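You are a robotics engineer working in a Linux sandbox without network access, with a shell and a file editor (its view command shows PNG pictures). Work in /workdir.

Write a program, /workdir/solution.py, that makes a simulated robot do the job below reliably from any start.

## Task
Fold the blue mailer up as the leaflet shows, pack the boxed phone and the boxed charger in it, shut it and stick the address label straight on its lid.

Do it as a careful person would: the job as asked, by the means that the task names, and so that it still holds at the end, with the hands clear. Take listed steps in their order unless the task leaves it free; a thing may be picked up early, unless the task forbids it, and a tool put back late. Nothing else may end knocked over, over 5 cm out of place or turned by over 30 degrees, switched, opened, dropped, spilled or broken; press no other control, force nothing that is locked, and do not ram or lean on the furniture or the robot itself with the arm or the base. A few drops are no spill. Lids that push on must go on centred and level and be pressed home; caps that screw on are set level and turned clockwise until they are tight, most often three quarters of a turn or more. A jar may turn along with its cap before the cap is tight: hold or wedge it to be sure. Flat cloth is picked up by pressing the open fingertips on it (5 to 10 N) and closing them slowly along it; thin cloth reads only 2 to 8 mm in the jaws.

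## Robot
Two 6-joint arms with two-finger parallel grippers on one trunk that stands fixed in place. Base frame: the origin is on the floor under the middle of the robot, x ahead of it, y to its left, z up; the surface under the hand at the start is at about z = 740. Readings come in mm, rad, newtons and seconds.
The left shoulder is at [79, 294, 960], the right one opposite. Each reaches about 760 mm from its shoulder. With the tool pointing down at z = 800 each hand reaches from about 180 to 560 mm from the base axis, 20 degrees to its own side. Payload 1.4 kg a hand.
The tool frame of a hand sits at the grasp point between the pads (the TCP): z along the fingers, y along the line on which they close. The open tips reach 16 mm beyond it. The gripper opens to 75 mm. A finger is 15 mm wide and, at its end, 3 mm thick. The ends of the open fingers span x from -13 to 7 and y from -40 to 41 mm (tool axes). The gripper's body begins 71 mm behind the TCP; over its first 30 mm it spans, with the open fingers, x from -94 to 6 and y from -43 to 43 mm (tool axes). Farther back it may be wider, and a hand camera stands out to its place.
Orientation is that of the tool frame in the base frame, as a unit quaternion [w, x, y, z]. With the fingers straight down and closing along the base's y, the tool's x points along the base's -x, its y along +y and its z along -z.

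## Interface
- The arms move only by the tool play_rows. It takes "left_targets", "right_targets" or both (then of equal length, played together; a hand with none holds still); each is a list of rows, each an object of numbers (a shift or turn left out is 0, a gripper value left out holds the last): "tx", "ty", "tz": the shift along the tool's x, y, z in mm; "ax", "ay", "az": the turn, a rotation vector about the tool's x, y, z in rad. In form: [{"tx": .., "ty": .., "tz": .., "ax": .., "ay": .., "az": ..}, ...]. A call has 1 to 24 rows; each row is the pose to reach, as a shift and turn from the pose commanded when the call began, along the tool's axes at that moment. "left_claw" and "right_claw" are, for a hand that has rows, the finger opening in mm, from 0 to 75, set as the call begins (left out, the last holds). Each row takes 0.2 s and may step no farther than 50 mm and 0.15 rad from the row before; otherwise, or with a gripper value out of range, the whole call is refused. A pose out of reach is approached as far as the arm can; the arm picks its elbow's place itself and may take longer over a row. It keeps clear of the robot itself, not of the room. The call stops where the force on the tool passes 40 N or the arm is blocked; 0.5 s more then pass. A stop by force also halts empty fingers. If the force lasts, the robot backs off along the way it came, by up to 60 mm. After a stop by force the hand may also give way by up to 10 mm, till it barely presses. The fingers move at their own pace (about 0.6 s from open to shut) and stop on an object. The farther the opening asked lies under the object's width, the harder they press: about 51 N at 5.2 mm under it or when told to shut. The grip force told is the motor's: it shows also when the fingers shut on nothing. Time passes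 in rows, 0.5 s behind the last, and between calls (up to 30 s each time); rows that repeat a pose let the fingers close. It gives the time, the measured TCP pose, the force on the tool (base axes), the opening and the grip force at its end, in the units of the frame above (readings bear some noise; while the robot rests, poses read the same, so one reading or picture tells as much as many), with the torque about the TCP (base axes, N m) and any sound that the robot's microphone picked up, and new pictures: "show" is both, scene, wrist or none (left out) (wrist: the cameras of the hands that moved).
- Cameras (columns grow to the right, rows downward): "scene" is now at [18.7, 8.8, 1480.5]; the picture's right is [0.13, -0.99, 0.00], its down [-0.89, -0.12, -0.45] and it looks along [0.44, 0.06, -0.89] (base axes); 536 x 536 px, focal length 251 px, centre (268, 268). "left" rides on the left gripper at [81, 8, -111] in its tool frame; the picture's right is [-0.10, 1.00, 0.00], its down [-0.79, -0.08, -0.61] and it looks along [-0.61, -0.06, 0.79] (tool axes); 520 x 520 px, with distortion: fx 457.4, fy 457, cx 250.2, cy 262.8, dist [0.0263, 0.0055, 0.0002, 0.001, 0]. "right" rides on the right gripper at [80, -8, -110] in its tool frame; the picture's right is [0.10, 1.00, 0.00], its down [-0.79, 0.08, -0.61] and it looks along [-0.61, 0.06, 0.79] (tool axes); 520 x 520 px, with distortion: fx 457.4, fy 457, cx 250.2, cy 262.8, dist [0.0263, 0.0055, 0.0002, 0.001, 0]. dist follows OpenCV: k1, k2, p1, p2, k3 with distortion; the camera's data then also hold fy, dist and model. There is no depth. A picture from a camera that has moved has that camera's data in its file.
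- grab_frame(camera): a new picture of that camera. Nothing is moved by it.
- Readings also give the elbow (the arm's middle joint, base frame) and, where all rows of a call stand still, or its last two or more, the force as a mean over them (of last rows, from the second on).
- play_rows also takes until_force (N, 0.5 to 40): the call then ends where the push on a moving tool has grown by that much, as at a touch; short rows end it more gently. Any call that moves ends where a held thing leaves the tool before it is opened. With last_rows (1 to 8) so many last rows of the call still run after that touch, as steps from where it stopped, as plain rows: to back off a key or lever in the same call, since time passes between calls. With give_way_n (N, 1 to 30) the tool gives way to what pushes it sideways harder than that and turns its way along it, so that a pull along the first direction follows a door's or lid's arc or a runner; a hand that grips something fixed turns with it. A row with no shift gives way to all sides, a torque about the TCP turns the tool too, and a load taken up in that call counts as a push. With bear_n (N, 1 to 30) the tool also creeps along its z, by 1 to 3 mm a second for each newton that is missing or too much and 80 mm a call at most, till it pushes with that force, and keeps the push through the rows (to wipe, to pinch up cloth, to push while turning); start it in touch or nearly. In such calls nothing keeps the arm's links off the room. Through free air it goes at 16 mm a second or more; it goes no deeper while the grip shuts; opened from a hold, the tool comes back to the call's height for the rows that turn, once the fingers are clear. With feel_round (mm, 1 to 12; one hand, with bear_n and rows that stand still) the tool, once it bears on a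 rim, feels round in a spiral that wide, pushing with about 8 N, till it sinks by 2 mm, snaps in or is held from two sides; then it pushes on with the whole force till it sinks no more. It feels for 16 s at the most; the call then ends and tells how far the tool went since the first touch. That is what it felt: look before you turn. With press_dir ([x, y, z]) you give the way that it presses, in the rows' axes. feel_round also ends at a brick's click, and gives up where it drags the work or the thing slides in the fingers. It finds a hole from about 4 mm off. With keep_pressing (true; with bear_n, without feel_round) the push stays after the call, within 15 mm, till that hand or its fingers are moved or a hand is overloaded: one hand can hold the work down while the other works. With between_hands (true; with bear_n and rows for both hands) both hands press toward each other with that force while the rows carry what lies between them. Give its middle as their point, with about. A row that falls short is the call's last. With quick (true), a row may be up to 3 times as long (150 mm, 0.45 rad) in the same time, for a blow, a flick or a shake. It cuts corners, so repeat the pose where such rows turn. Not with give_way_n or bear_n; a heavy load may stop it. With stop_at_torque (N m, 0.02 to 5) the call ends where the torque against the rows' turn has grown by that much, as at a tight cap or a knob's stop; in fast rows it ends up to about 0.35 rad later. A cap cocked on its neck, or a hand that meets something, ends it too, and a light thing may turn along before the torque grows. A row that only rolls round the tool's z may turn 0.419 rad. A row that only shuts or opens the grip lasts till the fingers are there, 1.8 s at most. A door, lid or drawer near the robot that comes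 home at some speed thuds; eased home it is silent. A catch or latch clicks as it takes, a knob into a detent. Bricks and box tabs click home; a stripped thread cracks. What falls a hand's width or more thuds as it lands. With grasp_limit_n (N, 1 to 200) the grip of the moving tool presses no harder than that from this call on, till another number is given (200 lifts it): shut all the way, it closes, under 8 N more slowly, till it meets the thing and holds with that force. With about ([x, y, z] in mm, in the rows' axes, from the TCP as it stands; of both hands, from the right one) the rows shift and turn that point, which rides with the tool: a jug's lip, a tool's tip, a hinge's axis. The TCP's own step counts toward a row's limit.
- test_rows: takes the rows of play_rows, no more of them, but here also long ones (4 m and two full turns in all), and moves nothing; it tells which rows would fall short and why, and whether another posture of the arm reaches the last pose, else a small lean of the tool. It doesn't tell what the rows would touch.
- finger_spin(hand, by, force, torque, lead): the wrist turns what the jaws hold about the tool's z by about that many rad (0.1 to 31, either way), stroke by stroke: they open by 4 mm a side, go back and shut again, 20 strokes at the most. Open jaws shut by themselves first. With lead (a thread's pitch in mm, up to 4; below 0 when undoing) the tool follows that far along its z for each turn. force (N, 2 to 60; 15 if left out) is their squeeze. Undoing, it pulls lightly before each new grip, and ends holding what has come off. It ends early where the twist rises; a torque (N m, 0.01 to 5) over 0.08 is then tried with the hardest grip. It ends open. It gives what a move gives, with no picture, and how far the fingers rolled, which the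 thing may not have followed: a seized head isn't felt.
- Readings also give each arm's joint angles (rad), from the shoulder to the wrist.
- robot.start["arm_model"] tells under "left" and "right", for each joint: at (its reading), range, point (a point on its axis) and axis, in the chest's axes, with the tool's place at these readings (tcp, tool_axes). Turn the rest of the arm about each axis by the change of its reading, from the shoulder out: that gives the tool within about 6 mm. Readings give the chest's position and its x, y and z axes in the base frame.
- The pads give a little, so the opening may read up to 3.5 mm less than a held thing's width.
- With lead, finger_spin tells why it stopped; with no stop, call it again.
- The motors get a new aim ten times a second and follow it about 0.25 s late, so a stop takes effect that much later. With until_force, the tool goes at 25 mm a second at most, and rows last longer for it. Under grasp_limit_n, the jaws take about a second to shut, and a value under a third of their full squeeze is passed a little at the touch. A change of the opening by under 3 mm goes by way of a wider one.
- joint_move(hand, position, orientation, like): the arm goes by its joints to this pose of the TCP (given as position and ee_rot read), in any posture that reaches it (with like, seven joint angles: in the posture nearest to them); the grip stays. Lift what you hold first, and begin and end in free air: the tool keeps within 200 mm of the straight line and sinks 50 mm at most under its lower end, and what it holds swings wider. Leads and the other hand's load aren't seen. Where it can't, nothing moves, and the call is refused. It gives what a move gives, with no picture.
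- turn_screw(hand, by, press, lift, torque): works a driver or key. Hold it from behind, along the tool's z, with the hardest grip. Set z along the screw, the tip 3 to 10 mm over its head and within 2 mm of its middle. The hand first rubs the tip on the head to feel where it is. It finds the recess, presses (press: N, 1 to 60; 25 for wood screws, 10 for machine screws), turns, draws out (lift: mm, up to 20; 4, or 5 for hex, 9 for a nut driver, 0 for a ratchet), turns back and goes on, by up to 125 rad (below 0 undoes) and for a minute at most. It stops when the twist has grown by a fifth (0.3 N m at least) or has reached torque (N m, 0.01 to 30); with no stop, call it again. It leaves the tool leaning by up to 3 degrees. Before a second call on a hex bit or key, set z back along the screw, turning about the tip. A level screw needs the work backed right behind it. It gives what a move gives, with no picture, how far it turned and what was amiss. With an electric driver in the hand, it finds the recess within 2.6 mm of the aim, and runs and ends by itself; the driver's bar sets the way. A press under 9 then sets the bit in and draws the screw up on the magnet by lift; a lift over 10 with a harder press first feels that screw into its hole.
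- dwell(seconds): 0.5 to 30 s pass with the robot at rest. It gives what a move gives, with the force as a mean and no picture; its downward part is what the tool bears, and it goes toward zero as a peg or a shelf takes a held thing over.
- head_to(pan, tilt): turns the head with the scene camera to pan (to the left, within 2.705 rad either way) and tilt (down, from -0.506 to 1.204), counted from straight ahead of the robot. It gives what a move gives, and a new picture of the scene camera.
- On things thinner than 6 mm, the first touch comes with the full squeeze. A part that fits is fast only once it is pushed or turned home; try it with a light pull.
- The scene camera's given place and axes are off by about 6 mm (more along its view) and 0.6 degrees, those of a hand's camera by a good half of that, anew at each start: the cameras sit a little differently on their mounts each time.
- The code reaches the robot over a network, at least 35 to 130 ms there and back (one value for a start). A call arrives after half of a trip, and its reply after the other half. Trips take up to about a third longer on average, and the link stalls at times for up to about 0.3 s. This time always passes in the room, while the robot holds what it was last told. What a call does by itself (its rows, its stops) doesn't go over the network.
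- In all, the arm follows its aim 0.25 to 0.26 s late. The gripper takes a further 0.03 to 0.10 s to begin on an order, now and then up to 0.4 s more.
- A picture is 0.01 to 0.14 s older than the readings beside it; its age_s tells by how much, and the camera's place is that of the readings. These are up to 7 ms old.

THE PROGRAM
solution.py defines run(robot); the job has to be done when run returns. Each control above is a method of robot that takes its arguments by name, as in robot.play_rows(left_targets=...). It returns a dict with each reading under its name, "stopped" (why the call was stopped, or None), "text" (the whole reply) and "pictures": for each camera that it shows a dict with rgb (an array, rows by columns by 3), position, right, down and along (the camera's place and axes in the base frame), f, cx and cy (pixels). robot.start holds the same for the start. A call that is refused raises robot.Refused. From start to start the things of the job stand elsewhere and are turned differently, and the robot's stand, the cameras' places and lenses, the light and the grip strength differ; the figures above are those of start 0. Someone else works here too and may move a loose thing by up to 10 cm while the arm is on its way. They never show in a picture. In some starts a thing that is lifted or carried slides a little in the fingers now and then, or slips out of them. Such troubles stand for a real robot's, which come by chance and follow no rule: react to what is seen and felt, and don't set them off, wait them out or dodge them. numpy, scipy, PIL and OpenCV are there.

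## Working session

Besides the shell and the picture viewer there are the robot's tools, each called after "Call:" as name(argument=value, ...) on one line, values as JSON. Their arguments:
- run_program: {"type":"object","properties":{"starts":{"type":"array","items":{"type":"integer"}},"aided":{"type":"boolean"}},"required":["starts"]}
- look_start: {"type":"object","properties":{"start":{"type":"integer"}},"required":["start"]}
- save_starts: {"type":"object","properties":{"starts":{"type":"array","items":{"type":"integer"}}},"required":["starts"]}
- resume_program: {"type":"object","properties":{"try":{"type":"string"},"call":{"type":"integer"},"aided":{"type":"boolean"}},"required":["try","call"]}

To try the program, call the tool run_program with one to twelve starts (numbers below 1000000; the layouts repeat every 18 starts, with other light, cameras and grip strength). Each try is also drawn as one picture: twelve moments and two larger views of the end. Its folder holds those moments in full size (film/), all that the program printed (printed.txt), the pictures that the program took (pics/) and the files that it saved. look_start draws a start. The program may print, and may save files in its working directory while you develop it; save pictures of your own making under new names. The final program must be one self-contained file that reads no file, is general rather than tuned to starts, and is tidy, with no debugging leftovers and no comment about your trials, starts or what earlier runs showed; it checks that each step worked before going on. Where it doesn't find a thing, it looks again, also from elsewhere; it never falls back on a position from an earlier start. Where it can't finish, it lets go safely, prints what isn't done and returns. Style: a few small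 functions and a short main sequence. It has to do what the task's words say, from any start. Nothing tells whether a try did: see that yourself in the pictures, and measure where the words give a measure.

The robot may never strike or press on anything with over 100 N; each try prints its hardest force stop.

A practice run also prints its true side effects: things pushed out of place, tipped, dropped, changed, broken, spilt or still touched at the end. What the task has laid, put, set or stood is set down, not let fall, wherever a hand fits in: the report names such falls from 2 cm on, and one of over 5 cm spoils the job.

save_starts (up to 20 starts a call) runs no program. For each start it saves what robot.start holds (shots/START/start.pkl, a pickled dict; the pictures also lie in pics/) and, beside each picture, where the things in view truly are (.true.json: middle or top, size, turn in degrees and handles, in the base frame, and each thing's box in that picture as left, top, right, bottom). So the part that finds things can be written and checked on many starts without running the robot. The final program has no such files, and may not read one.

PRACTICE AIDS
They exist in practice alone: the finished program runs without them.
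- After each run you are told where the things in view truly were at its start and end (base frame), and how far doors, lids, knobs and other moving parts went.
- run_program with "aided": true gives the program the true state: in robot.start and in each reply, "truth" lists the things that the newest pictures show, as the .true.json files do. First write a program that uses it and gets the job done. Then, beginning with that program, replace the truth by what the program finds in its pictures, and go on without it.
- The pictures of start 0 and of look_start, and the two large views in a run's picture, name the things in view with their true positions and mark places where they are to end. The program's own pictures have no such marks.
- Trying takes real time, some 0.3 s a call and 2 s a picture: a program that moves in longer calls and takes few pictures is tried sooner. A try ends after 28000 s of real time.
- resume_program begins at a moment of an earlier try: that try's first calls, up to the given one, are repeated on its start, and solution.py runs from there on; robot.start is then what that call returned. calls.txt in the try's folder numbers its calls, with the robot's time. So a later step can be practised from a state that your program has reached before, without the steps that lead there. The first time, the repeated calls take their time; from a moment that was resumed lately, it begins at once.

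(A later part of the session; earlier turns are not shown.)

```bash
cd /workdir && cat src/p3_see.py
```

```text
# ---------------------------------------------------------------- pictures

def camera_frame(picture):
    axes = np.transpose([picture['right'], picture['down'], picture['along']])
    return frame(Rotation.from_matrix(axes).as_matrix(), picture['position'])


def project(picture, points):
    """The pixels of points that are given in the camera's frame."""
    flat = points[..., :2] / np.maximum(points[..., 2:], 1)
    r2 = np.minimum((flat ** 2).sum(-1, keepdims=True), 4)
    k1, k2, p1, p2, k3 = picture.get('dist', np.zeros(5))
    bent = flat * (1 + r2 * (k1 + r2 * (k2 + r2 * k3)) + 2 * flat @ [[p2], [p1]]) + r2 * [p2, p1]
    return bent * [picture['f'], picture.get('fy', picture['f'])] + [picture['cx'], picture['cy']]


def sample(image, pixels):
    return cv2.remap(image, pixels.astype(np.float32), None, cv2.INTER_LINEAR)


def hues(rgb):
    """How blue and how green each pixel is, whatever its brightness."""
    red, green, blue = np.moveaxis(np.log(rgb + 3), -1, 0)
    return blue - red, green - (blue + red) / 2


def table_tint(picture):
    """The hues that the table has in this camera."""
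    grid = np.stack(np.meshgrid(np.arange(150, 700, 8), np.arange(-450, 450, 8), TABLE), -1)[:, :, 0]
    blue, green = hues(sample(picture['rgb'].astype(np.float32), project(picture, apply(inv(camera_frame(picture)), grid))))
    tan = (np.abs(blue + .6) < .25) & (np.abs(green - .07) < .12)
    return (np.median(blue[tan]), np.median(green[tan])) if tan.sum() > 50 else (-.58, .07)


def outline_points():
    """Points round every panel: the panel, the point, its outward normal, and the panel whose crease it lies on (or 0)."""
    rows = []
    for k, (name, (*_, outline)) in enumerate(PANELS.items()):
        for a, b in zip(outline, np.roll(outline, -1, 0)):
            length = np.linalg.norm(b - a)
            crease = sum(j for j, (other, (parent, point, way, _)) in enumerate(PANELS.items())
                         if name in (other, parent) and np.abs((np.array([a, b]) - point[:2]) @ way[:2]).max() < .1)
            count = round(length / 6)
            rows += [(k, np.r_[a + (b - a) * (i + .5) / count, 0], np.r_[a[1] - b[1], b[0] - a[0], 0] / length, crease)
                     for i in range(count)]
    return map(np.array, zip(*rows))


EDGE_PANEL, EDGE_POINT, EDGE_NORMAL, EDGE_CREASE = outline_points()


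def panel_frames(angles):
    return np.array(list(folded(angles).values()))


def carried(frames, points):
    return np.einsum('nij,nj->ni', frames[:, :3, :3], points) + frames[:, :3, 3]


def visible_edges(frames, angles, eye):
    """Which outline points an eye sees, and all those points on the face that is turned to it."""
    back = np.linalg.inv(frames)
    eyes = back[:, :3, :3] @ eye + back[:, :3, 3]
    flat = EDGE_POINT + 3 * Z * (eyes[EDGE_PANEL, 2:] > 1.5)
    sight = eyes[EDGE_PANEL] - flat
    bent = np.r_[90, [angles[name] for name in list(PANELS)[1:]]][EDGE_CREASE] > 25
    seen = np.flatnonzero(bent & (np.abs(sight[:, 2]) > .2 * np.linalg.norm(sight, axis=1)))
    local = back[:, :3, :3] @ carried(frames[EDGE_PANEL[seen]], flat[seen]).T + back[:, :3, 3:]
    t = (1.5 - local[:, 2:]) / (eyes[:, 2:, None] - local[:, 2:] + 1e-9)
    hit = (local + t * (eyes[:, :, None] - local))[:, :2]
    covered = (t > .008) & (t < 1) & (hit > BOUNDS[:, 0, :2, None] - 1) & (hit < BOUNDS[:, 1, :2, None] + 1)
    return seen[~covered.all(1).any(0)], flat


class View:
    """A new picture, sorted by colour, with what it takes to tell where its camera truly was."""

    def __init__(self, cell, name):
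        self.name, self.picture = name, cell.robot.grab_frame(camera=name)['pictures'][name]
        self.given, start = camera_frame(self.picture), cell.robot.start
        if name in SIDE:
            self.mount = inv(read_tool(start, name)) @ camera_frame(start['pictures'][name])
            self.q, self.way = ik(name, self.given @ inv(self.mount)), cell.arms[name].way
        self.camera = self.placed(cell.arms[name].error if name in SIDE else cell.scene_error)
        self.sort(*table_tint(start['pictures'][name]))

    def placed(self, error):
        if self.name in SIDE:
            return true_tool(self.name, self.q, self.way, error) @ twist(error[-6:]) @ self.mount
        return self.given @ twist(error)

    def sort(self, table_blue, table_green):
        rgb = cv2.GaussianBlur(self.picture['rgb'].astype(np.float32), (0, 0), .7)
        blue, green = hues(rgb)
        blue, green, light = blue - table_blue, green - table_green, rgb.mean(-1)
        self.table = np.float32((np.abs(blue) < .2) & (np.abs(green) < .1))
        self.card, self.green, self.orange = np.float32([blue > .85, (green > .11) & (blue < .9), blue < -.4])
        grey = (blue > .25) & (blue < .85) & (green < .11)
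        self.white = np.float32(grey & (light > np.percentile(light[self.table > 0], 60) if self.table.any() else 0))
        dark = cv2.morphologyEx(np.float32(grey) - self.white, cv2.MORPH_OPEN, np.ones((4, 4)))
        self.arm = cv2.dilate(dark, np.ones((5, 5)))
        excess = rgb[..., 2] - rgb[..., 0] * np.exp(table_blue + .55)
        self.blue = np.float32(np.maximum(excess, excess / 5))

    def plan(self, image, T, count, grain):
        """An image laid out on the x-y plane of frame T, count points either way from its origin."""
        grid = np.stack([*np.mgrid[-count:count + 1, -count:count + 1][::-1] * grain, np.zeros((2 * count + 1,) * 2)], -1)
        return sample(image, project(self.picture, apply(inv(self.camera) @ T, grid)))

    def match(self, image, solids, guess, reach, turns, grain):
        """The pose near guess at which some convex solids best cover what is positive in an image, and how well (up to 1)."""
        eye, rim = apply(inv(guess), self.camera[:3, 3]), int(np.ceil(8 / grain))
        shadows = [[(eye + (points - eye) * eye[2] / (eye[2] - points[:, 2:]))[:, :2] / grain
                    for points in (solid @ turn(Z, yaw).T for solid in solids)] for yaw in turns]
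        half, steps = int(max(np.abs(np.vstack(shadow)).max() for shadow in shadows)) + rim + 1, int(reach / grain)
        plan, best = self.plan(image, guess, half + steps, grain), []
        for yaw, shadow in zip(turns, shadows):
            shape = np.zeros((2 * half + 1,) * 2, np.float32)
            for points in shadow:
                cv2.fillConvexPoly(shape, cv2.convexHull(np.int32((points + half) * 16)), 1, shift=4)
            shape = 2 * shape - cv2.dilate(shape, np.ones((2 * rim + 1,) * 2))
            _, score, _, spot = cv2.minMaxLoc(cv2.matchTemplate(plan, shape / np.abs(shape).sum(), cv2.TM_CCORR))
            best.append((guess @ frame(turn(Z, yaw), [*(np.array(spot) - steps) * grain, 0]), score))
        return max(best, key=lambda option: option[1])

    def edges(self, T, angles, reach):
        """Seek the card's edges within reach pixels of where they are with the mailer at T, in the camera's frame."""
        frames = panel_frames(angles)
        seen, flat = visible_edges(frames, angles, inv(T)[:3, 3])
        spot, outward, onward = (project(self.picture, carried((T @ frames)[EDGE_PANEL[seen]], flat[seen] + step))
                                 for step in (NIL, EDGE_NORMAL[seen], np.cross(EDGE_NORMAL[seen], Z)))
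        across = (onward - spot)[:, ::-1] * [1, -1]
        across *= np.sign((across * (outward - spot)).sum(1, keepdims=True)) / (np.linalg.norm(across, axis=1, keepdims=True) + 1e-9)
        keep = np.flatnonzero(((spot > 4) & (spot < len(self.blue) - 5)).all(1))
        if not len(keep):
            return Edges(self, seen[keep], flat, spot[keep], across[keep], 0)
        offsets = np.arange(-reach - 2, reach + 3)
        line = spot[keep, None] + across[keep, None] * offsets[:, None]
        blue, card, arm = (sample(image, line) for image in (self.blue, self.card, self.arm))
        drop = blue[:, :-2] - blue[:, 2:]
        strength = np.maximum(drop, -drop / 2)[:, 1:-1] / (np.maximum(blue[:, :-4], blue[:, 4:]).clip(0) + 10)
        strength *= (card[:, :-4] > .5) & (arm[:, 2:-2] < .5) & (np.abs(drop[:, 1:-1]) >= np.abs([drop[:, :-2], drop[:, 2:]]).max(0))
        rows, peak = np.arange(len(keep)), (strength * (1 - np.abs(offsets[2:-2]) / (2 * reach + 1))).argmax(1)
        before, top, after = (drop[rows, peak + k] for k in range(3))
        offset = peak - reach + np.clip((after - before) / (2 * (2 * top - before - after) + 1e-9), -.5, .5)
        found = strength[rows, peak] > .15
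        support = np.minimum(strength[rows, peak] / .4, 1).sum() - .45 * (arm[:, reach + 2] < .5).sum()
        pixels = spot[keep] + across[keep] * offset[:, None]
        return Edges(self, seen[keep][found], flat, pixels[found], across[keep][found], support)


class Edges:
    """Outline points of the mailer, and the lines in one view on which they were found."""

    def __init__(self, view, seen, flat, pixels, across, support):
        self.view, self.panels, self.points = view, EDGE_PANEL[seen], flat[seen]
        self.pixels, self.across, self.support = pixels, across, support

    def misses(self, frames):
        """By how many pixels the points miss their lines, with the panels at these frames before the camera."""
        return ((project(self.view.picture, carried(frames[self.panels], self.points)) - self.pixels) * self.across).sum(1)


def improve(misses, x, spread, weight, scale):
    """One robust Gauss-Newton step on x, which is expected to lie within spread of zero."""
    miss, step = misses(x), np.zeros(len(x))
    slopes = np.array([(misses(x + nudge) - miss) / .01 for nudge in np.diag(.01 * spread)])
    for _ in range(6):
        weighted = slopes * weight / (1 + ((miss + step @ slopes) / scale) ** 2)
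        step = -np.linalg.solve(weighted @ slopes.T + np.eye(len(x)), weighted @ miss + x / spread)
    return x + step * spread


# ---------------------------------------------------------------- finding things

CAMERA_SPREAD = np.array([1, 1, 1, .002, .002, .002])


def panel_solids(angles):
    return [apply(T, np.c_[outline, np.full(len(outline), 2)]) for T, (*_, outline) in zip(folded(angles).values(), PANELS.values())]


def match_mailer(view, angles, guess, reach, turns):
    return view.match(view.card - view.table, panel_solids(angles), guess, reach, turns, 4)


def match_thing(view, thing, guess, reach, turns, grain):
    image = {'phone': view.green + view.white / 2 - view.table - view.card,
             'charger': view.white + view.orange - view.green - view.table - view.card,
             'label': 2 * cv2.morphologyEx(view.white, cv2.MORPH_CLOSE, np.ones((3, 3))) - 1}[thing.name]
    corners = np.array([[x, y, z] for x in (-.5, .5) for y in (-.5, .5) for z in (0, 1)]) * thing.size
    return view.match(image, [corners], guess, reach, turns, grain)


def find_thing(view, thing, guess, reach, turned):
    """The pose of a good or the label within reach of a guess, and how well it fits."""
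    pose, _ = match_thing(view, thing, guess, reach, range(-turned, turned + 1, 10), 4)
    pose, _ = match_thing(view, thing, pose, 12, range(-12, 13, 3), 2)
    return match_thing(view, thing, pose, 4, range(-3, 4), 1 if view.name == 'scene' else .5)


def find_closely(cell, thing, hand):
    """Find a thing anew with a hand's camera; returns how far it lies from where it was thought to be."""
    pose, score = find_thing(View(cell, hand), thing, thing.pose, 130, 40)
    if score < .4:
        raise Trouble(f'the {thing.name} is not where it was')
    moved, thing.pose = gap(pose, thing.pose) @ [1, 60], pose
    return moved


def find_room(cell, view):
    """Measure the table's corner, its front edge and the foot of the leaflet that stands across the corner."""
    middle = on_table(*cell.mailer.pose[:2, 3])
    plan = view.plan(view.table + view.card, middle, 130, 5) > .5
    plan = cv2.morphologyEx(cv2.morphologyEx(np.uint8(plan), cv2.MORPH_CLOSE, np.ones((3, 3))), cv2.MORPH_OPEN, np.ones((7, 7)))
    parts = cv2.connectedComponents(plan)[1]
    y, x = (np.array(np.nonzero(parts == parts[130, 130])) - 130) * 5 + middle[1::-1, 3:]
    left, right = np.percentile(x + y, 99.8), np.percentile(x - y, 99.8)
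    cell.corner, cell.front = ((left + right) / 2, (left - right) / 2), np.percentile(x, 1)
    cell.leaflet = np.median([x[np.abs(y - cell.corner[1] - side) < 10].max() for side in range(-100, 101, 20)])


def track(cell, views, doubt=()):
    """The mailer's pose and angles that fit the views best; the angles in doubt are sought over their whole range."""
    def state(x):
        pose = start @ frame(turn(Z, x[2]), [*x[:2], 0])
        cameras = [inv(view.camera @ twist(nudge)) @ pose for view, nudge in zip(views, x[len(own):].reshape(-1, 6))]
        return pose, {name: angle + change for (name, angle), change in zip(angles.items(), x[3:])}, cameras

    def misses(x):
        _, now, cameras = state(x)
        frames = panel_frames(now)
        return np.concatenate([found.misses(T @ frames) for found, T in zip(edges, cameras)])

    def support(name, angle):
        return sum(view.edges(inv(view.camera) @ start, {**angles, name: angle}, 2 if view.name == 'scene' else 5).support for view in views)

    angles = dict(cell.angles)
    start = match_mailer(views[0], angles, cell.mailer.pose, 120, range(-40, 41, 4))[0]
    for name in doubt:
        angles[name] = max(range(-15, 125, 5), key=lambda angle: support(name, angle))
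    own = [10, 10, 3] + [10 if name in doubt else 3 for name in angles]
    spread = np.r_[own, np.tile(CAMERA_SPREAD, len(views))]
    x = 0 * spread
    for reach in (4, 3, 2, 2):
        _, now, cameras = state(x)
        edges = [view.edges(T, now, reach if view.name == 'scene' else 3 * reach - 2) for view, T in zip(views, cameras)]
        x = improve(misses, x, spread, .3, reach / 2)
    return state(x)[:2]


def stand_by(cell, hand):
    """Take a hand to where its camera sees the mailer from the side, out of the other hand's way."""
    s, target, space = SIDE[hand], cell.mailer.pose[:3, 3] + [15, 0, 45], Space(cell, hand, 75)
    options = sorted(((yaw, to_x, to_y, far) for yaw in (-65, -85, -45, -20, 10) for to_x in (0, -15, -30) for to_y in (22, 10, -5)
                      for far in (420, 360, 300)), key=lambda option: np.abs(np.subtract(option, (-65, 0, 22, 420))) @ [1, 1, 2, 1])
    poses = (aim_camera(hand, target, tilt(yaw * s, to_x, to_y * s), far) for yaw, to_x, to_y, far in options)
    T = next((T for T in poses if space.ease([T]) > 8), cell.arms[hand].goal)
    if gap(T, cell.arms[hand].goal)[0] > 15 or cell.arms[hand].width < 70:
        travel(cell, hand, T, 75)


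def look(cell, doubt=()):
    """Find the mailer and its angles anew, with the head's camera and those of the free hands."""
    free = [hand for hand in SIDE if not cell.held or hand != cell.held[0]]
    for hand in sorted(free, key=lambda hand: cell.arms[hand].goal[2, 3]):
        stand_by(cell, hand)
    cell.mailer.pose, cell.angles = track(cell, [View(cell, name) for name in ['scene', *free]], doubt)


def approach(hand, T, jaws):
    """Go to a pose near a thing, and make sure that nobody has moved the thing meanwhile."""
    cell, before = hand.cell, hand.thing.pose
    hand.travel(T, jaws)
    if hand.thing is cell.mailer and not cell.held:
        pose = track(cell, [View(cell, 'scene'), View(cell, hand.name)])[0]
        if gap(pose, before) @ [1, 100] > 10:
            cell.mailer.pose = pose
            raise Trouble('the mailer has moved')


# ---------------------------------------------------------------- calibration

def calibration_poses(cell, hand, count=10):
    """Poses of a hand over the working place, as unlike as can be, from which its camera sees much of the flat blank."""
    start, s, chance = cell.robot.start, SIDE[hand], np.random.default_rng(0)
    mount, space = inv(read_tool(start, hand)) @ camera_frame(start['pictures'][hand]), Space(cell, hand, 75)
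    outline, good = apply(cell.mailer.pose, EDGE_POINT[EDGE_CREASE == 0]), []
    for yaw, to_x, to_y, x, y, z in chance.uniform([-100, -30, -15, -100, -100, 70], [100, 20, 45, 100, 200, 190], (700, 6)):
        T = at(apply(cell.place, [x, y * s, z]), tilt(yaw * s, to_x, to_y * s))
        u, v = project(start['pictures'][hand], apply(inv(T @ mount), outline)).T
        shown = ((np.abs(u - 260) < np.where(v < 190, 240, 90)) & (v > 20) & (v < 390)).sum()
        if shown > 50 and margin(hand, T) > .15 and space.room(ik(hand, T)).min() > 20:
            good.append((shown, T))
    poses = [T for _, T in sorted(good, key=lambda option: -option[0])[:max(40, len(good) // 2)]]
    joints, chosen = np.array([ik(hand, T) for T in poses]) * [2, 2, 2, 1.5, 1.5, 1], [0]
    while len(chosen) < count:
        chosen.append(cdist(joints, joints[chosen]).min(1).argmax())
    return sorted((poses[k] for k in chosen), key=lambda T: ik(hand, T)[5])


def settle_view(view, T, reaches):
    """Move one view's camera until the flat blank's outline fits; returns the edges and their median miss."""
    flat, x = dict.fromkeys(PANELS, 0), np.zeros(6)
    frames = panel_frames(flat)
    for reach in reaches:
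        edges = view.edges(twist(x) @ T, flat, reach)
        x = improve(lambda x: edges.misses(twist(x) @ T @ frames), x, 20 * CAMERA_SPREAD, .2, max(1, reach / 4))
    return edges, np.median(np.abs(np.r_[edges.misses(twist(x) @ T @ frames), 9]))


def calibrate(cell, views):
    """Fit the arms' errors, the head camera's and the blank's pose to views of the flat blank."""
    def state(x):
        errors = dict(zip(('left', 'right', 'scene', 'blank'), np.split(x, np.cumsum([len(ERROR_SPREAD)] * 2 + [6]))))
        errors.update({hand: errors[hand] + ERROR_MEAN for hand in SIDE})
        return errors, start @ frame(turn(Z, x[-1]), [*x[-3:-1], 0])

    def misses(x):
        errors, pose = state(x)
        return np.concatenate([found.misses(inv(found.view.placed(errors[found.view.name])) @ pose @ frames) for found in edges])

    start, frames = cell.mailer.pose, panel_frames({})
    spread = np.r_[ERROR_SPREAD, ERROR_SPREAD, 4, 4, 6, .008, .008, .008, 10, 10, 2] + 1e-9
    x = 0 * spread
    fits = [settle_view(view, inv(view.camera) @ match_mailer(view, {}, start, 60, range(-9, 10, 3))[0],
                        (3, 2, 2) if view.name == 'scene' else (20, 12, 8, 5, 3)) for view in views]
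    for scales in ((30, 6, 2), (1.5, 1)):
        edges = [found for found, miss in fits if miss < .6 and len(found.pixels) > 30]
        weight = np.concatenate([np.full(len(found.pixels), (30 if found.view.name == 'scene' else 8) / len(found.pixels)) for found in edges])
        for scale in scales:
            x = improve(misses, x, spread, weight, scale)
        errors, pose = state(x)
        fits = [settle_view(view, inv(view.placed(errors[view.name])) @ pose, (2, 2) if view.name == 'scene' else (6, 3, 3)) for view in views]
    cell.mailer.pose, cell.scene_error = pose, errors['scene']
    for hand, arm in cell.arms.items():
        arm.error = errors[hand]
        arm.goal = true_tool(hand, arm.goal_q, arm.way, arm.error)
    return np.median(np.abs(misses(x))), len(edges)
```

```bash
cd /workdir && cat src/p4_fold.py
```

```text
# ---------------------------------------------------------------- holding and sliding

# Where one hand pins the mailer while the other works on its left: point, turn of the hand, jaws, wrench.
HOLDS = {'far wall': ([0, -205, 3], tilt(90, 0, -30), 70, [0, 0, -22, 0, 264, 0]),
         'base': ([-12, -40, 4], tilt(0, -20, -10), 0, [0, 0, -20]),
         'goods': ([-8, -18, 42], tilt(0, -35, -7), 0, [0, 0, -20]),
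         'wall': ([-4, -87.5, 66], tilt(0, -5, -33), 0, [0, 0, -24])}


def hold(cell, side, spot):
    """Pin the mailer with the hand of the other side, and return the hand of this side for the work."""
    if cell.held != (HAND[-side], spot):
        release(cell)
        point, R, jaws, push = HOLDS[spot]
        holder = Hand(cell, HAND[-side], side)
        approach(holder, shift(at(point, R), z=25), jaws)
        holder.press(at(point, R), push, jaws)
        cell.held = holder.name, spot
    return Hand(cell, HAND[side], side)


def release(cell):
    if cell.held:
        hand, cell.held = cell.held[0], None
        Hand(cell, hand).lift()
        stand_by(cell, hand)


def two_tips(R, gape, first, second):
    """The wrench when the fingertip on the tool's +y side and the other one exert these forces."""
    return np.r_[np.add(first, second), np.cross(R[:, 1] * gape / 2, np.subtract(first, second))]


def side_touch(cell, side, target):
    """How a hand best puts its shut fingertips to its own side of the mailer, so as to go along with it to target."""
    flat, space = cell.angles['outer', side] < 45, Space(cell, HAND[side], 0)
    hand, options = Hand(cell, HAND[side], side), []
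    space.other = space.other + 1000 * np.r_[Z, 0]
    for x, yaw, to_x, to_y in product((0, 30, -30), (0, -45, 45, -90, 90), (0, -15, 15, 30), (0, 10, 25)):
        T = at([x, 226, 0] if flat else [x / 2, 98, 22], tilt(yaw, to_x, to_y))
        options.append((abs(x) / 20 + abs(yaw) / 30 + abs(to_x) / 10 + abs(to_y - (10 if flat else 25)) / 10, T))
    best = -np.inf, None
    for cost, T in sorted(options, key=lambda option: option[0]):
        near = hand.flip @ shift(T, 0, 14, 20) @ hand.flip
        if 8 - cost > best[0]:
            ease = min(8, space.ease([cell.mailer.pose @ near]), space.ease([target @ near], fixed=True))
            best = max(best, (ease - cost, T), key=lambda option: option[0])
    return hand, best[1]


def slide_mailer(cell, target):
    """Take the mailer between the fingertips of both hands and slide it over the table to the pose target."""
    def together(path, **options):
        cell.move({hand.name: hand.path(*path(T, -1.5 * Z * (T[2, 3] < 25), hand.flip @ way @ hand.flip)) for hand, T in touches}, **options)

    def carried_by(T, down, D):
        along = apply(D, T[:3, 3]) - T[:3, 3]
        rub = down + .6 * down[2] * -along / (np.linalg.norm(along) + 3)
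        return [(blend(np.eye(4), D, t) @ T, rub - 3 * blend(np.eye(4), D, t)[:3, 1]) for t in (.05, .25, .5, .75, 1)]

    touches, way = [side_touch(cell, side, target) for side in (1, -1)], inv(cell.mailer.pose) @ target
    for hand, T in touches:
        approach(hand, shift(T, 0, 14, 20), 0)
    together(lambda T, down, D: [shift(T, 0, 14, 6)], settle=1)
    together(lambda T, down, D: [(shift(T, 0, 13, -1), down), (shift(T, z=-1), down - Y), (T, down - 3 * Y)], step=4)
    together(carried_by, step=12, hold=1)
    cell.mailer.pose = target
    together(lambda T, down, D: [(T, down), shift(T, 0, 14, 2), shift(T, 0, 18, 25)], step=8)


# ---------------------------------------------------------------- front and back wall

def round_crease(crease, way, angle, along, off=0.):
    """The point so far along a panel that stands at this angle, and so far off its outer face."""
    c, s = np.cos(np.radians(angle)), np.sin(np.radians(angle))
    return crease + along * (c * way + s * Z) + off * (s * way - c * Z)


def bear_down(hand, way):
    """Press an overfolded wall on, so that it springs back no farther than upright."""
    for ahead, down in ((3.5, 8), (5.5, 14), (6, 18.5)):
        hand.go((at(hand.tip(), hand.goal[:3, :3]), [way * ahead, 0, -down]), step=7)


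def pry_front(cell):
    """One fingertip pins the base behind the crease while the other levers the front wall up by its edge."""
    def lever(point, lean, gape, pin=0, lift=0):
        R = tilt(-90, lean)
        return at(point, R, gape / 2), two_tips(R, 63, -(pin + lift) * Z, lift * turn(Y, lean) @ Z)

    def pivot():
        return np.r_[hand.tip(hand.arm.width / 2)[:2], 3]

    hand = Hand(cell, 'left')
    edge = np.array([-51.6 - 63 * np.cos(np.radians(cell.angles['front'])), 45, 3])
    T, push = lever(edge + 70.5 * X, -3.5, 75, 17, -6)
    approach(hand, shift(T, z=25), 75)
    hand.press(T, push, 75, within=2)
    hand.go(lever(edge + 59 * X, -3.5, 59, 17, -6), jaws=43, grip=20, hold=7)
    hand.go(lever(pivot(), 1, hand.arm.width, 15, 1), lever(pivot(), 14, hand.arm.width, 13, 8), step=4)
    point, gape = pivot(), hand.arm.width
    lean = 36 if gape > 49 else 14
    hand.go(lever(point, lean, gape, 11, 6.4), step=6)
    hand.go(lever(point + 2 * Z, lean, gape))
    hand.go(lever(point + 8 * Z, lean, 70), lever(point + 70 * Z, 20, 70), jaws=70, step=12)


# By the back wall's angle: the fingertip along it, to the left and off it; the hand's tilt; the push across, along and to the right.
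BACK_SWEEP = ((12, 178, 54, 20, 0, -20, 45, .1, 0, .2), (28, 178, 46, 20, 0, -18, 58, .8, 0, .7),
              (45, 178, 44, 15, 0, -8, 58, 1, 0, .5), (65, 178, 46, 10, 0, 0, 52, 1, 0, .2),
              (88, 170, 45, 7, 10, 5, 42, 1, .5, 0), (105, 145, 30, 6, 55, 14, 28, 1, 1, 0),
              (120, 90, 20, 5, 70, 18, 20, 1, 1.5, 0), (135, 58, 20, 5, 70, 12, 15, 1, 1.5, 0))


def behind_lid(angle, effort=1.):
    along, y, off, yaw, to_x, to_y, across, inward, right = lookup(angle, BACK_SWEEP)
    return (at(round_crease([51.6, y, 1.5], X, angle, along, off), tilt(yaw, to_x, to_y)),
            effort * (round_crease(NIL, X, angle, -inward, -400 / along * across) - right * Y))


def raise_back(cell):
    """Press on the started front wall, which rocks the lid off the table; reach under it and swing it up."""
    def rocker(x, lean, jaw, front, rear):
        R = turn(Y, lean) @ tilt(90, 0, -15)
        return at([x, 0, 3], R, jaw), two_tips(R, 74, -front * Z, -rear * Z)

    release(cell)
    holder, hand = Hand(cell, 'right'), Hand(cell, 'left')
    T, push = rocker(-99, -14, 37.5, 7, 0)
    approach(holder, shift(T, z=25), 75)
    holder.go(shift(T, z=25), settle=1)
    holder.go(T, (T, push), step=5)
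    hand.travel(at(round_crease([51.6, 105, 1.5], X, 12, 180, 28), tilt(0, -25, 30)), 0)
    hand.go(hand.goal, settle=1)
    hand.go(behind_lid(12, 0), step=12)
    holder.go(rocker(-99, -4, 37.5, 7, 2), rocker(-25, 6, -37.5, 0, 22), step=3)
    hand.go(*map(behind_lid, (28, 45, 65, 88)), step=12, hold=1)
    hand.go(behind_lid(65, .4), behind_lid(45, 0), behind_lid(35, 0), step=15)
    cell.angles['back'] = 39
    holder.lift()
    point, R, jaws, push = HOLDS['far wall']
    holder.press(at(point, R), push, jaws)
    cell.held = 'right', 'far wall'


def fold_front(cell):
    """Take the started front wall between the closing fingers, turn it in over the base and press it down."""
    def corner(point, lean, jaw=0):
        R = turn(Y, lean) @ tilt(-90, 0, 30)
        return at(point - 6 * R[:, 0], R, jaw)

    def fork(angle):
        lean = -3 * (90 - angle) / (90 - start)
        slant = np.radians(angle - lean)
        point = round_crease(crease, -X, angle, 63, 1.5) - depth * turn(Y, lean) @ Z
        return corner(point, lean, -min(gape - 8, (depth * np.cos(slant) + 3) / np.sin(slant)) / 2), [0, 0, -5, 0, 200, 0]

    hand, crease, start = hold(cell, 1, 'far wall'), np.array([-51.6, 10, 1.5]), np.clip(cell.angles['front'], 15, 80)
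    edge = round_crease(crease, -X, start, 63, 1.5)
    inner = round_crease(crease, -X, start, max(10, 63 - 22 / np.sin(np.radians(start))), -1.5)
    gape = inner[0] - edge[0] + 8
    depth = edge[2] - inner[2] - 2 + .05 * gape
    hand.press(corner(inner, -3, gape / 2), -5 * Z, gape)
    hand.go((fork(start)[0], -6 * Z), jaws=0, grip=25, hold=5)
    for angles in ((35, 45), (60, 75, 90)):
        hand.go(*[fork(max(angle, start)) for angle in angles], step=5.5)
    hand.go(*[(corner(round_crease(crease, -X, 90 + lean, 63 - depth), lean), [0, 0, -6, 0, 200, 0]) for lean in (10, 20, 36)],
            jaws=0, grip=50, step=8)
    hand.go((at(hand.tip(), corner(NIL, 28)[:3, :3], -12), [4, 0, -4.5]), jaws=25, step=6, hold=2)
    hand.go((at(hand.tip(-12), corner(NIL, 5)[:3, :3], -12), [4, 0, -6]), step=8)
    bear_down(hand, 1)
    hand.go(*[shift(hand.pose, x, 0, z) for x, z in ((0, 0), (-14, 14), (-38, 24), (-62, 28), (-58, 70))], step=12)


def fold_back(cell):
    """Swing the lid over the base and press the back wall down."""
    hand, start = hold(cell, 1, 'far wall'), min(cell.angles['back'], 85)
    hand.travel(shift(behind_lid(start - 6)[0], y=62), 0)
    hand.go(behind_lid(start - 6, 0), step=15)
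    hand.go(*[behind_lid(angle) for angle in (45, 65, 88, 105, 115) if angle > start], step=12)
    hand.go(behind_lid(120, .7), (behind_lid(135)[0], [-1.5, 0, -2.5]), step=7)
    bear_down(hand, -1)
    hand.go(hand.pose)
    hand.go(*[behind_lid(angle, 0) for angle in (135, 120, 105, 88)], shift(behind_lid(88)[0], 25), step=20)


# ---------------------------------------------------------------- ears and side walls

# By the ear's angle: how far back and how high the fingertip goes, the hand's tilt, and the push.
BACK_EAR = ((-32, 4, 15, 10, 12, 44, 0), (-15, 4, 15, 10, 12, 44, 0), (10, 0, 15, 10, 12, 44, 1.5), (45, 0, 17, 5, 5, 46, 1.5),
            (60, 0, 18, 8, -2, 45, 1.5), (90, 1, 20, 15, -15, 44, 1.5), (110, 2, 22, 28, -21, 43, 1.5),
            (125, 5, 22, 38, -25, 42, 1.5), (145, 8, 22, 36, -29, 43, 1.5), (160, 11, 22, 35, -31, 44, 1.5))


def fold_back_ear(cell, side):
    """Sweep the ear round with one fingertip, nearly onto its wall."""
    hand, path = hold(cell, side, 'base'), []
    for angle, back, z, yaw, to_x, to_y, push in BACK_EAR:
        R = turn(Z, angle)
        path.append((at([52.5 + back, 90, z] + R @ [7, 32, 0], tilt(yaw, to_x, to_y)), -push * R[:, 0]))
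    hand.travel(shift(path[0][0], 0, 35, 12), 0)
    hand.go(path[0], step=12, settle=1)
    hand.go(*path[1:6], step=8)
    hand.go(*path[6:], step=6)
    hand.go(*[shift(hand.goal, *offset) for offset in (NIL, (-25, -3, 8), (-45, 20, 40))], step=20)


def fold_front_ear(cell, side):
    """Sweep the ear round with the outer finger, then squeeze it flat against its wall."""
    hand = hold(cell, side, 'base')
    path = [(at([x, y, 23], tilt(-90, 0, to_y), 31), [push_x, push_y, 0]) for x, y, to_y, push_x, push_y in (
        (-82, 124, 25, 0, 0), (-60, 126, 25, 1, 0), (-38, 122, 25, 1.5, -.5), (-25, 112, 28, 1, -1.2), (-21, 97, 32, 0, -1.5),
        (-22, 80, 32, 0, -1.2), (-23, 64, 32, 0, -.5))]
    hand.travel(shift(path[0][0], 0, 25, 65), 62)
    hand.go(path[0], step=15, settle=1)
    hand.go(*path[1:5], step=8)
    hand.go(*path[5:], step=6)
    squeeze(hand, at([-50, 64, 23], tilt(-90, 0, 32)), 14, 25)
    hand.go(shift(hand.goal, z=60), step=20)


def squeeze(hand, T, back, grip):
    """Shut the jaws on a flap and its wall, and let the flap spring back toward x by back."""
    hand.go(T, jaws=0, grip=grip, step=4, hold=9)
    hand.go(shift(T, back), jaws=44, hold=2)


def right_back_wall(cell, side):
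    """Folding its ears pushes the back wall out; bring it upright by the lid's wing."""
    hand = hold(cell, side, 'base')
    T = at([58, 122, 122], tilt(0, -14, 20))
    hand.travel(shift(T, 40 + 2 * (85 - cell.angles['back']), 2), 0)
    hand.go((T, -1.5 * X), step=12)
    hand.go(shift(T, 16, 2), shift(T, 16, 40), step=20)


def chain_end(angle, under, x, to_x, to_y, inward, up):
    """A fingertip against the far edge of a side wall's three panels, when these stand at this angle."""
    return (at(round_crease([x, 93.2, 1.5], Y, angle, 129.5) + [0, 3.5, -under], tilt(0, to_x, to_y)),
            round_crease(NIL, Y, angle, -inward, -up))


def start_side(cell, side):
    """Lift the side's far edge off the table by the finger's friction, until its creases have given."""
    def edge(angle, inward, up):
        return chain_end(angle, 1.5, -20, 0, 5, inward, up)

    hand, T = hold(cell, side, 'base'), at([-20, 235, 0], tilt(0, 0, 5))
    hand.travel(shift(T, z=30), 0)
    hand.go(shift(T, z=6), step=12, settle=1)
    hand.go((shift(T, z=-1), -1.5 * Z), (edge(0, 0, 0)[0], [0, -2, -2]), (edge(0, 0, 0)[0], [0, -6, -2]), step=3)
    hand.go(edge(3, 6, .8), edge(10, 6, 1.2), edge(20, 6, 1.2), step=5)
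    hand.go(edge(32, 5, 1.2), edge(44, 5, 1.2), step=8)
    hand.go(edge(32, 2, .5), edge(22, 1, .3), edge(12, 0, 0), shift(edge(12, 0, 0)[0], y=16), step=12)


def astride_wall(y, z, to_y=0, jaw=0):
    return at([-16, y, z], tilt(0, -25, to_y), jaw)


def fold_side(cell, side):
    """Swing the outer wall upright, and roll the inner wall over it and down with the inner finger."""
    hand, path = hold(cell, side, 'base'), []
    for angle in (7, 15, 25, 35, 45, 55, 65, 75, 85, 92):
        under, to_x, inward, up = lookup(angle, ((7, 13, -8, 4, .8), (45, 13, -25, 2.5, 1.2), (65, 15, -25, 1, 1.2), (92, 26, -25, 0, 1.2)))
        path.append(chain_end(angle, under, -16, to_x, 10, inward, up))
    hand.travel(shift(path[0][0], 0, 14, 25), 0)
    hand.go(shift(path[0][0], y=10), step=12, settle=1)
    hand.go((path[0][0], path[0][1] * [1, 1, 0]), step=3)
    hand.go(*path[:5], step=10)
    hand.go(*path[5:], step=12)
    roll = [(astride_wall(y, z, to_y, -30), [0, push_y, push_z]) for y, z, to_y, push_y, push_z in (
        (70, 100, 15, -1.5, -.7), (58, 88, 15, -1.5, -1.5), (51, 70, 15, -1, -2.3), (50, 50, 10, 0, -2.3), (52, 32, 5, .5, -2))]
    hand.go(roll[0], jaws=60, step=8, hold=2)
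    hand.go(*roll[1:3], step=8)
    hand.go(*roll[3:], step=8)
    hand.go(astride_wall(84, 30), jaws=24, step=4, hold=1)
    seat_wall(hand)


def seat_wall(hand):
    """Pinch the doubled wall and drag its inner half down until the tab clicks into the base."""
    cell, T = hand.cell, astride_wall(90, 30)
    cell.heard = ''
    hand.go(T, jaws=7.5, step=4, hold=3)
    for _ in range(3):
        if 'click' in cell.heard:
            break
        hand.go(T, jaws=14, hold=2)
        hand.go(T, jaws=0, grip=18, hold=6)
        drag = -min(1.2 * hand.arm.grip + 2, 25) * Z
        hand.go((T, drag), (shift(T, z=-6), drag), step=3, hold=2)
        hand.go(hand.pose)
    hand.go(hand.pose, jaws=22, hold=1)
    hand.go(shift(T, -20, 0, 48), step=25)
    if 'click' in cell.heard:
        hand.press(at([-8, 90, 68], tilt(0, -22, 0)), -22 * Z, 0)
        hand.lift()


# ---------------------------------------------------------------- the lid

def fold_wing(cell, side):
    """Sweep the wing round with the rear finger, then squeeze it flat against the lid."""
    def sweep(angle):
        x, along, push = lookup(angle, ((-30, 62, 38, 0), (0, 54, 38, 1.2), (20, 45, 38, 2.2), (60, 45, 37, 2.2),
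                                        (100, 49, 36, 2.2), (140, 50, 34, 1.8)))
        swung = turn(Z, angle)
        return at([x, 82.5, 108] + swung @ [5, along, 0], R, -31), -push * swung[:, 0]

    hand, R = hold(cell, side, 'goods'), tilt(-90, 0, 50)
    hand.travel(shift(sweep(-28)[0], 0, 60, 25), 62)
    hand.go(sweep(-28)[0], step=15, settle=1)
    for angles in ((0, 15, 30), (45, 60), (80, 100), (120, 140)):
        hand.go(*map(sweep, angles), step=7)
    squeeze(hand, at([51, 58, 108], R), -14, 30)
    hand.go(hand.goal @ frame(p=-75 * Z), step=15)


def fold_tuck(cell):
    """Pinch the flap at the top of the upright lid and roll it forward."""
    def pinch(tuck, back, lid, push):
        T = folded({'back': back, 'lid': lid, 'tuck': tuck})['tuck'] @ at([249, -35, 1.5], R)
        return T, [push, 0, 0, 0, -150 * (push > 0), 0]

    hold(cell, -1, 'wall')
    hand, fingers = Hand(cell, 'right'), np.array([-1, 1, 0]) / np.sqrt(2)
    R, start = np.c_[np.cross(Z, fingers), Z, fingers], np.clip(cell.angles['tuck'], 0, 45)
    T = pinch(start, 87, 0, 0)[0]
    hand.travel(shift(T, 0, -60, 35), 50)
    hand.go(T, step=15, settle=1)
    hand.go(T, jaws=0, grip=45, hold=4)
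    hand.go(pinch(max(start, 20), 85, -2, .7), pinch(50, 83, -6, 1.5), step=8)
    hand.go(pinch(75, 83, -9, 2), pinch(98, 83, -12, 2), step=8)
    hand.go(pinch(75, 86, -3, 0), pinch(55, 90, 0, 0), step=10)
    hand.go(hand.goal, jaws=40, hold=2)
    hand.go(hand.goal @ frame(p=-50 * Z), step=15)


def shut_lid(cell):
    """Swing the lid down from behind, curl its flap in with the front finger, and steer the flap into the box."""
    def panels(lid, tuck=0):
        return folded({'back': 91, 'lid': lid - 1, 'tuck': tuck})

    def on_lid(lid, lean, gape, to_y=-27):
        return at(apply(panels(lid)['lid'], [198, 38, -1.5]), tilt(90, -lean, to_y), -gape / 2)

    def on_both(lid, tuck, along):
        span = apply(panels(lid)['lid'], [198, 38, -1.5]) - apply(panels(lid, tuck)['tuck'], [215 + along, 38, -.5])
        return on_lid(lid, np.degrees(np.arctan2(span[2], span[0])), np.linalg.norm(span)), np.linalg.norm(span)

    def shove(lid, force):
        return force * panels(lid)['lid'][:3, 2]

    hold(cell, -1, 'wall')
    hand, start = Hand(cell, 'right'), np.clip(cell.angles['lid'] + cell.angles['back'] - 90, 0, 50)
    hand.travel(on_lid(start - 24, 10, 0, -30), 0)
    hand.go(hand.goal, settle=1)
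    hand.go(*[(on_lid(lid, lean, 0), shove(lid, force)) for lid, lean, force in ((0, 8, 1), (15, 5, 2.5), (30, 0, 2.8), (40, -8, 2.5))
              if lid >= min(start, 40)], step=10)
    push = hand.follow(on_lid(40, -10, 28), shove(40, 1.5), tries=1, jaws=28)
    push = hand.follow(on_lid(40, -10, 54), push, jaws=54)
    for tuck, along in ((58, 42), (70, 41), (82, 40), (94, 39), (106, 38), (116, 36)):
        T, gape = on_both(42, tuck, along)
        push = hand.follow(T, push + .8 * panels(42, tuck)['tuck'][:3, 2], jaws=gape)
    for lid in (50, 58, 66):
        push = hand.follow(on_both(lid, 116, 36)[0], push)
    hand.go((on_lid(68, 30, 48), shove(68, 2.5) + 2 * X), jaws=48, step=8)
    hand.go((on_lid(70, 5, 60), shove(70, 3)), jaws=60, step=8)
    hand.go((on_lid(80, 0, 60), shove(80, 4)), (on_lid(90, -3, 60, -35), shove(90, 6)), step=6)
    hand.go((hand.goal, shove(90, 12)), step=4, hold=2)
    hand.lift(40)
```

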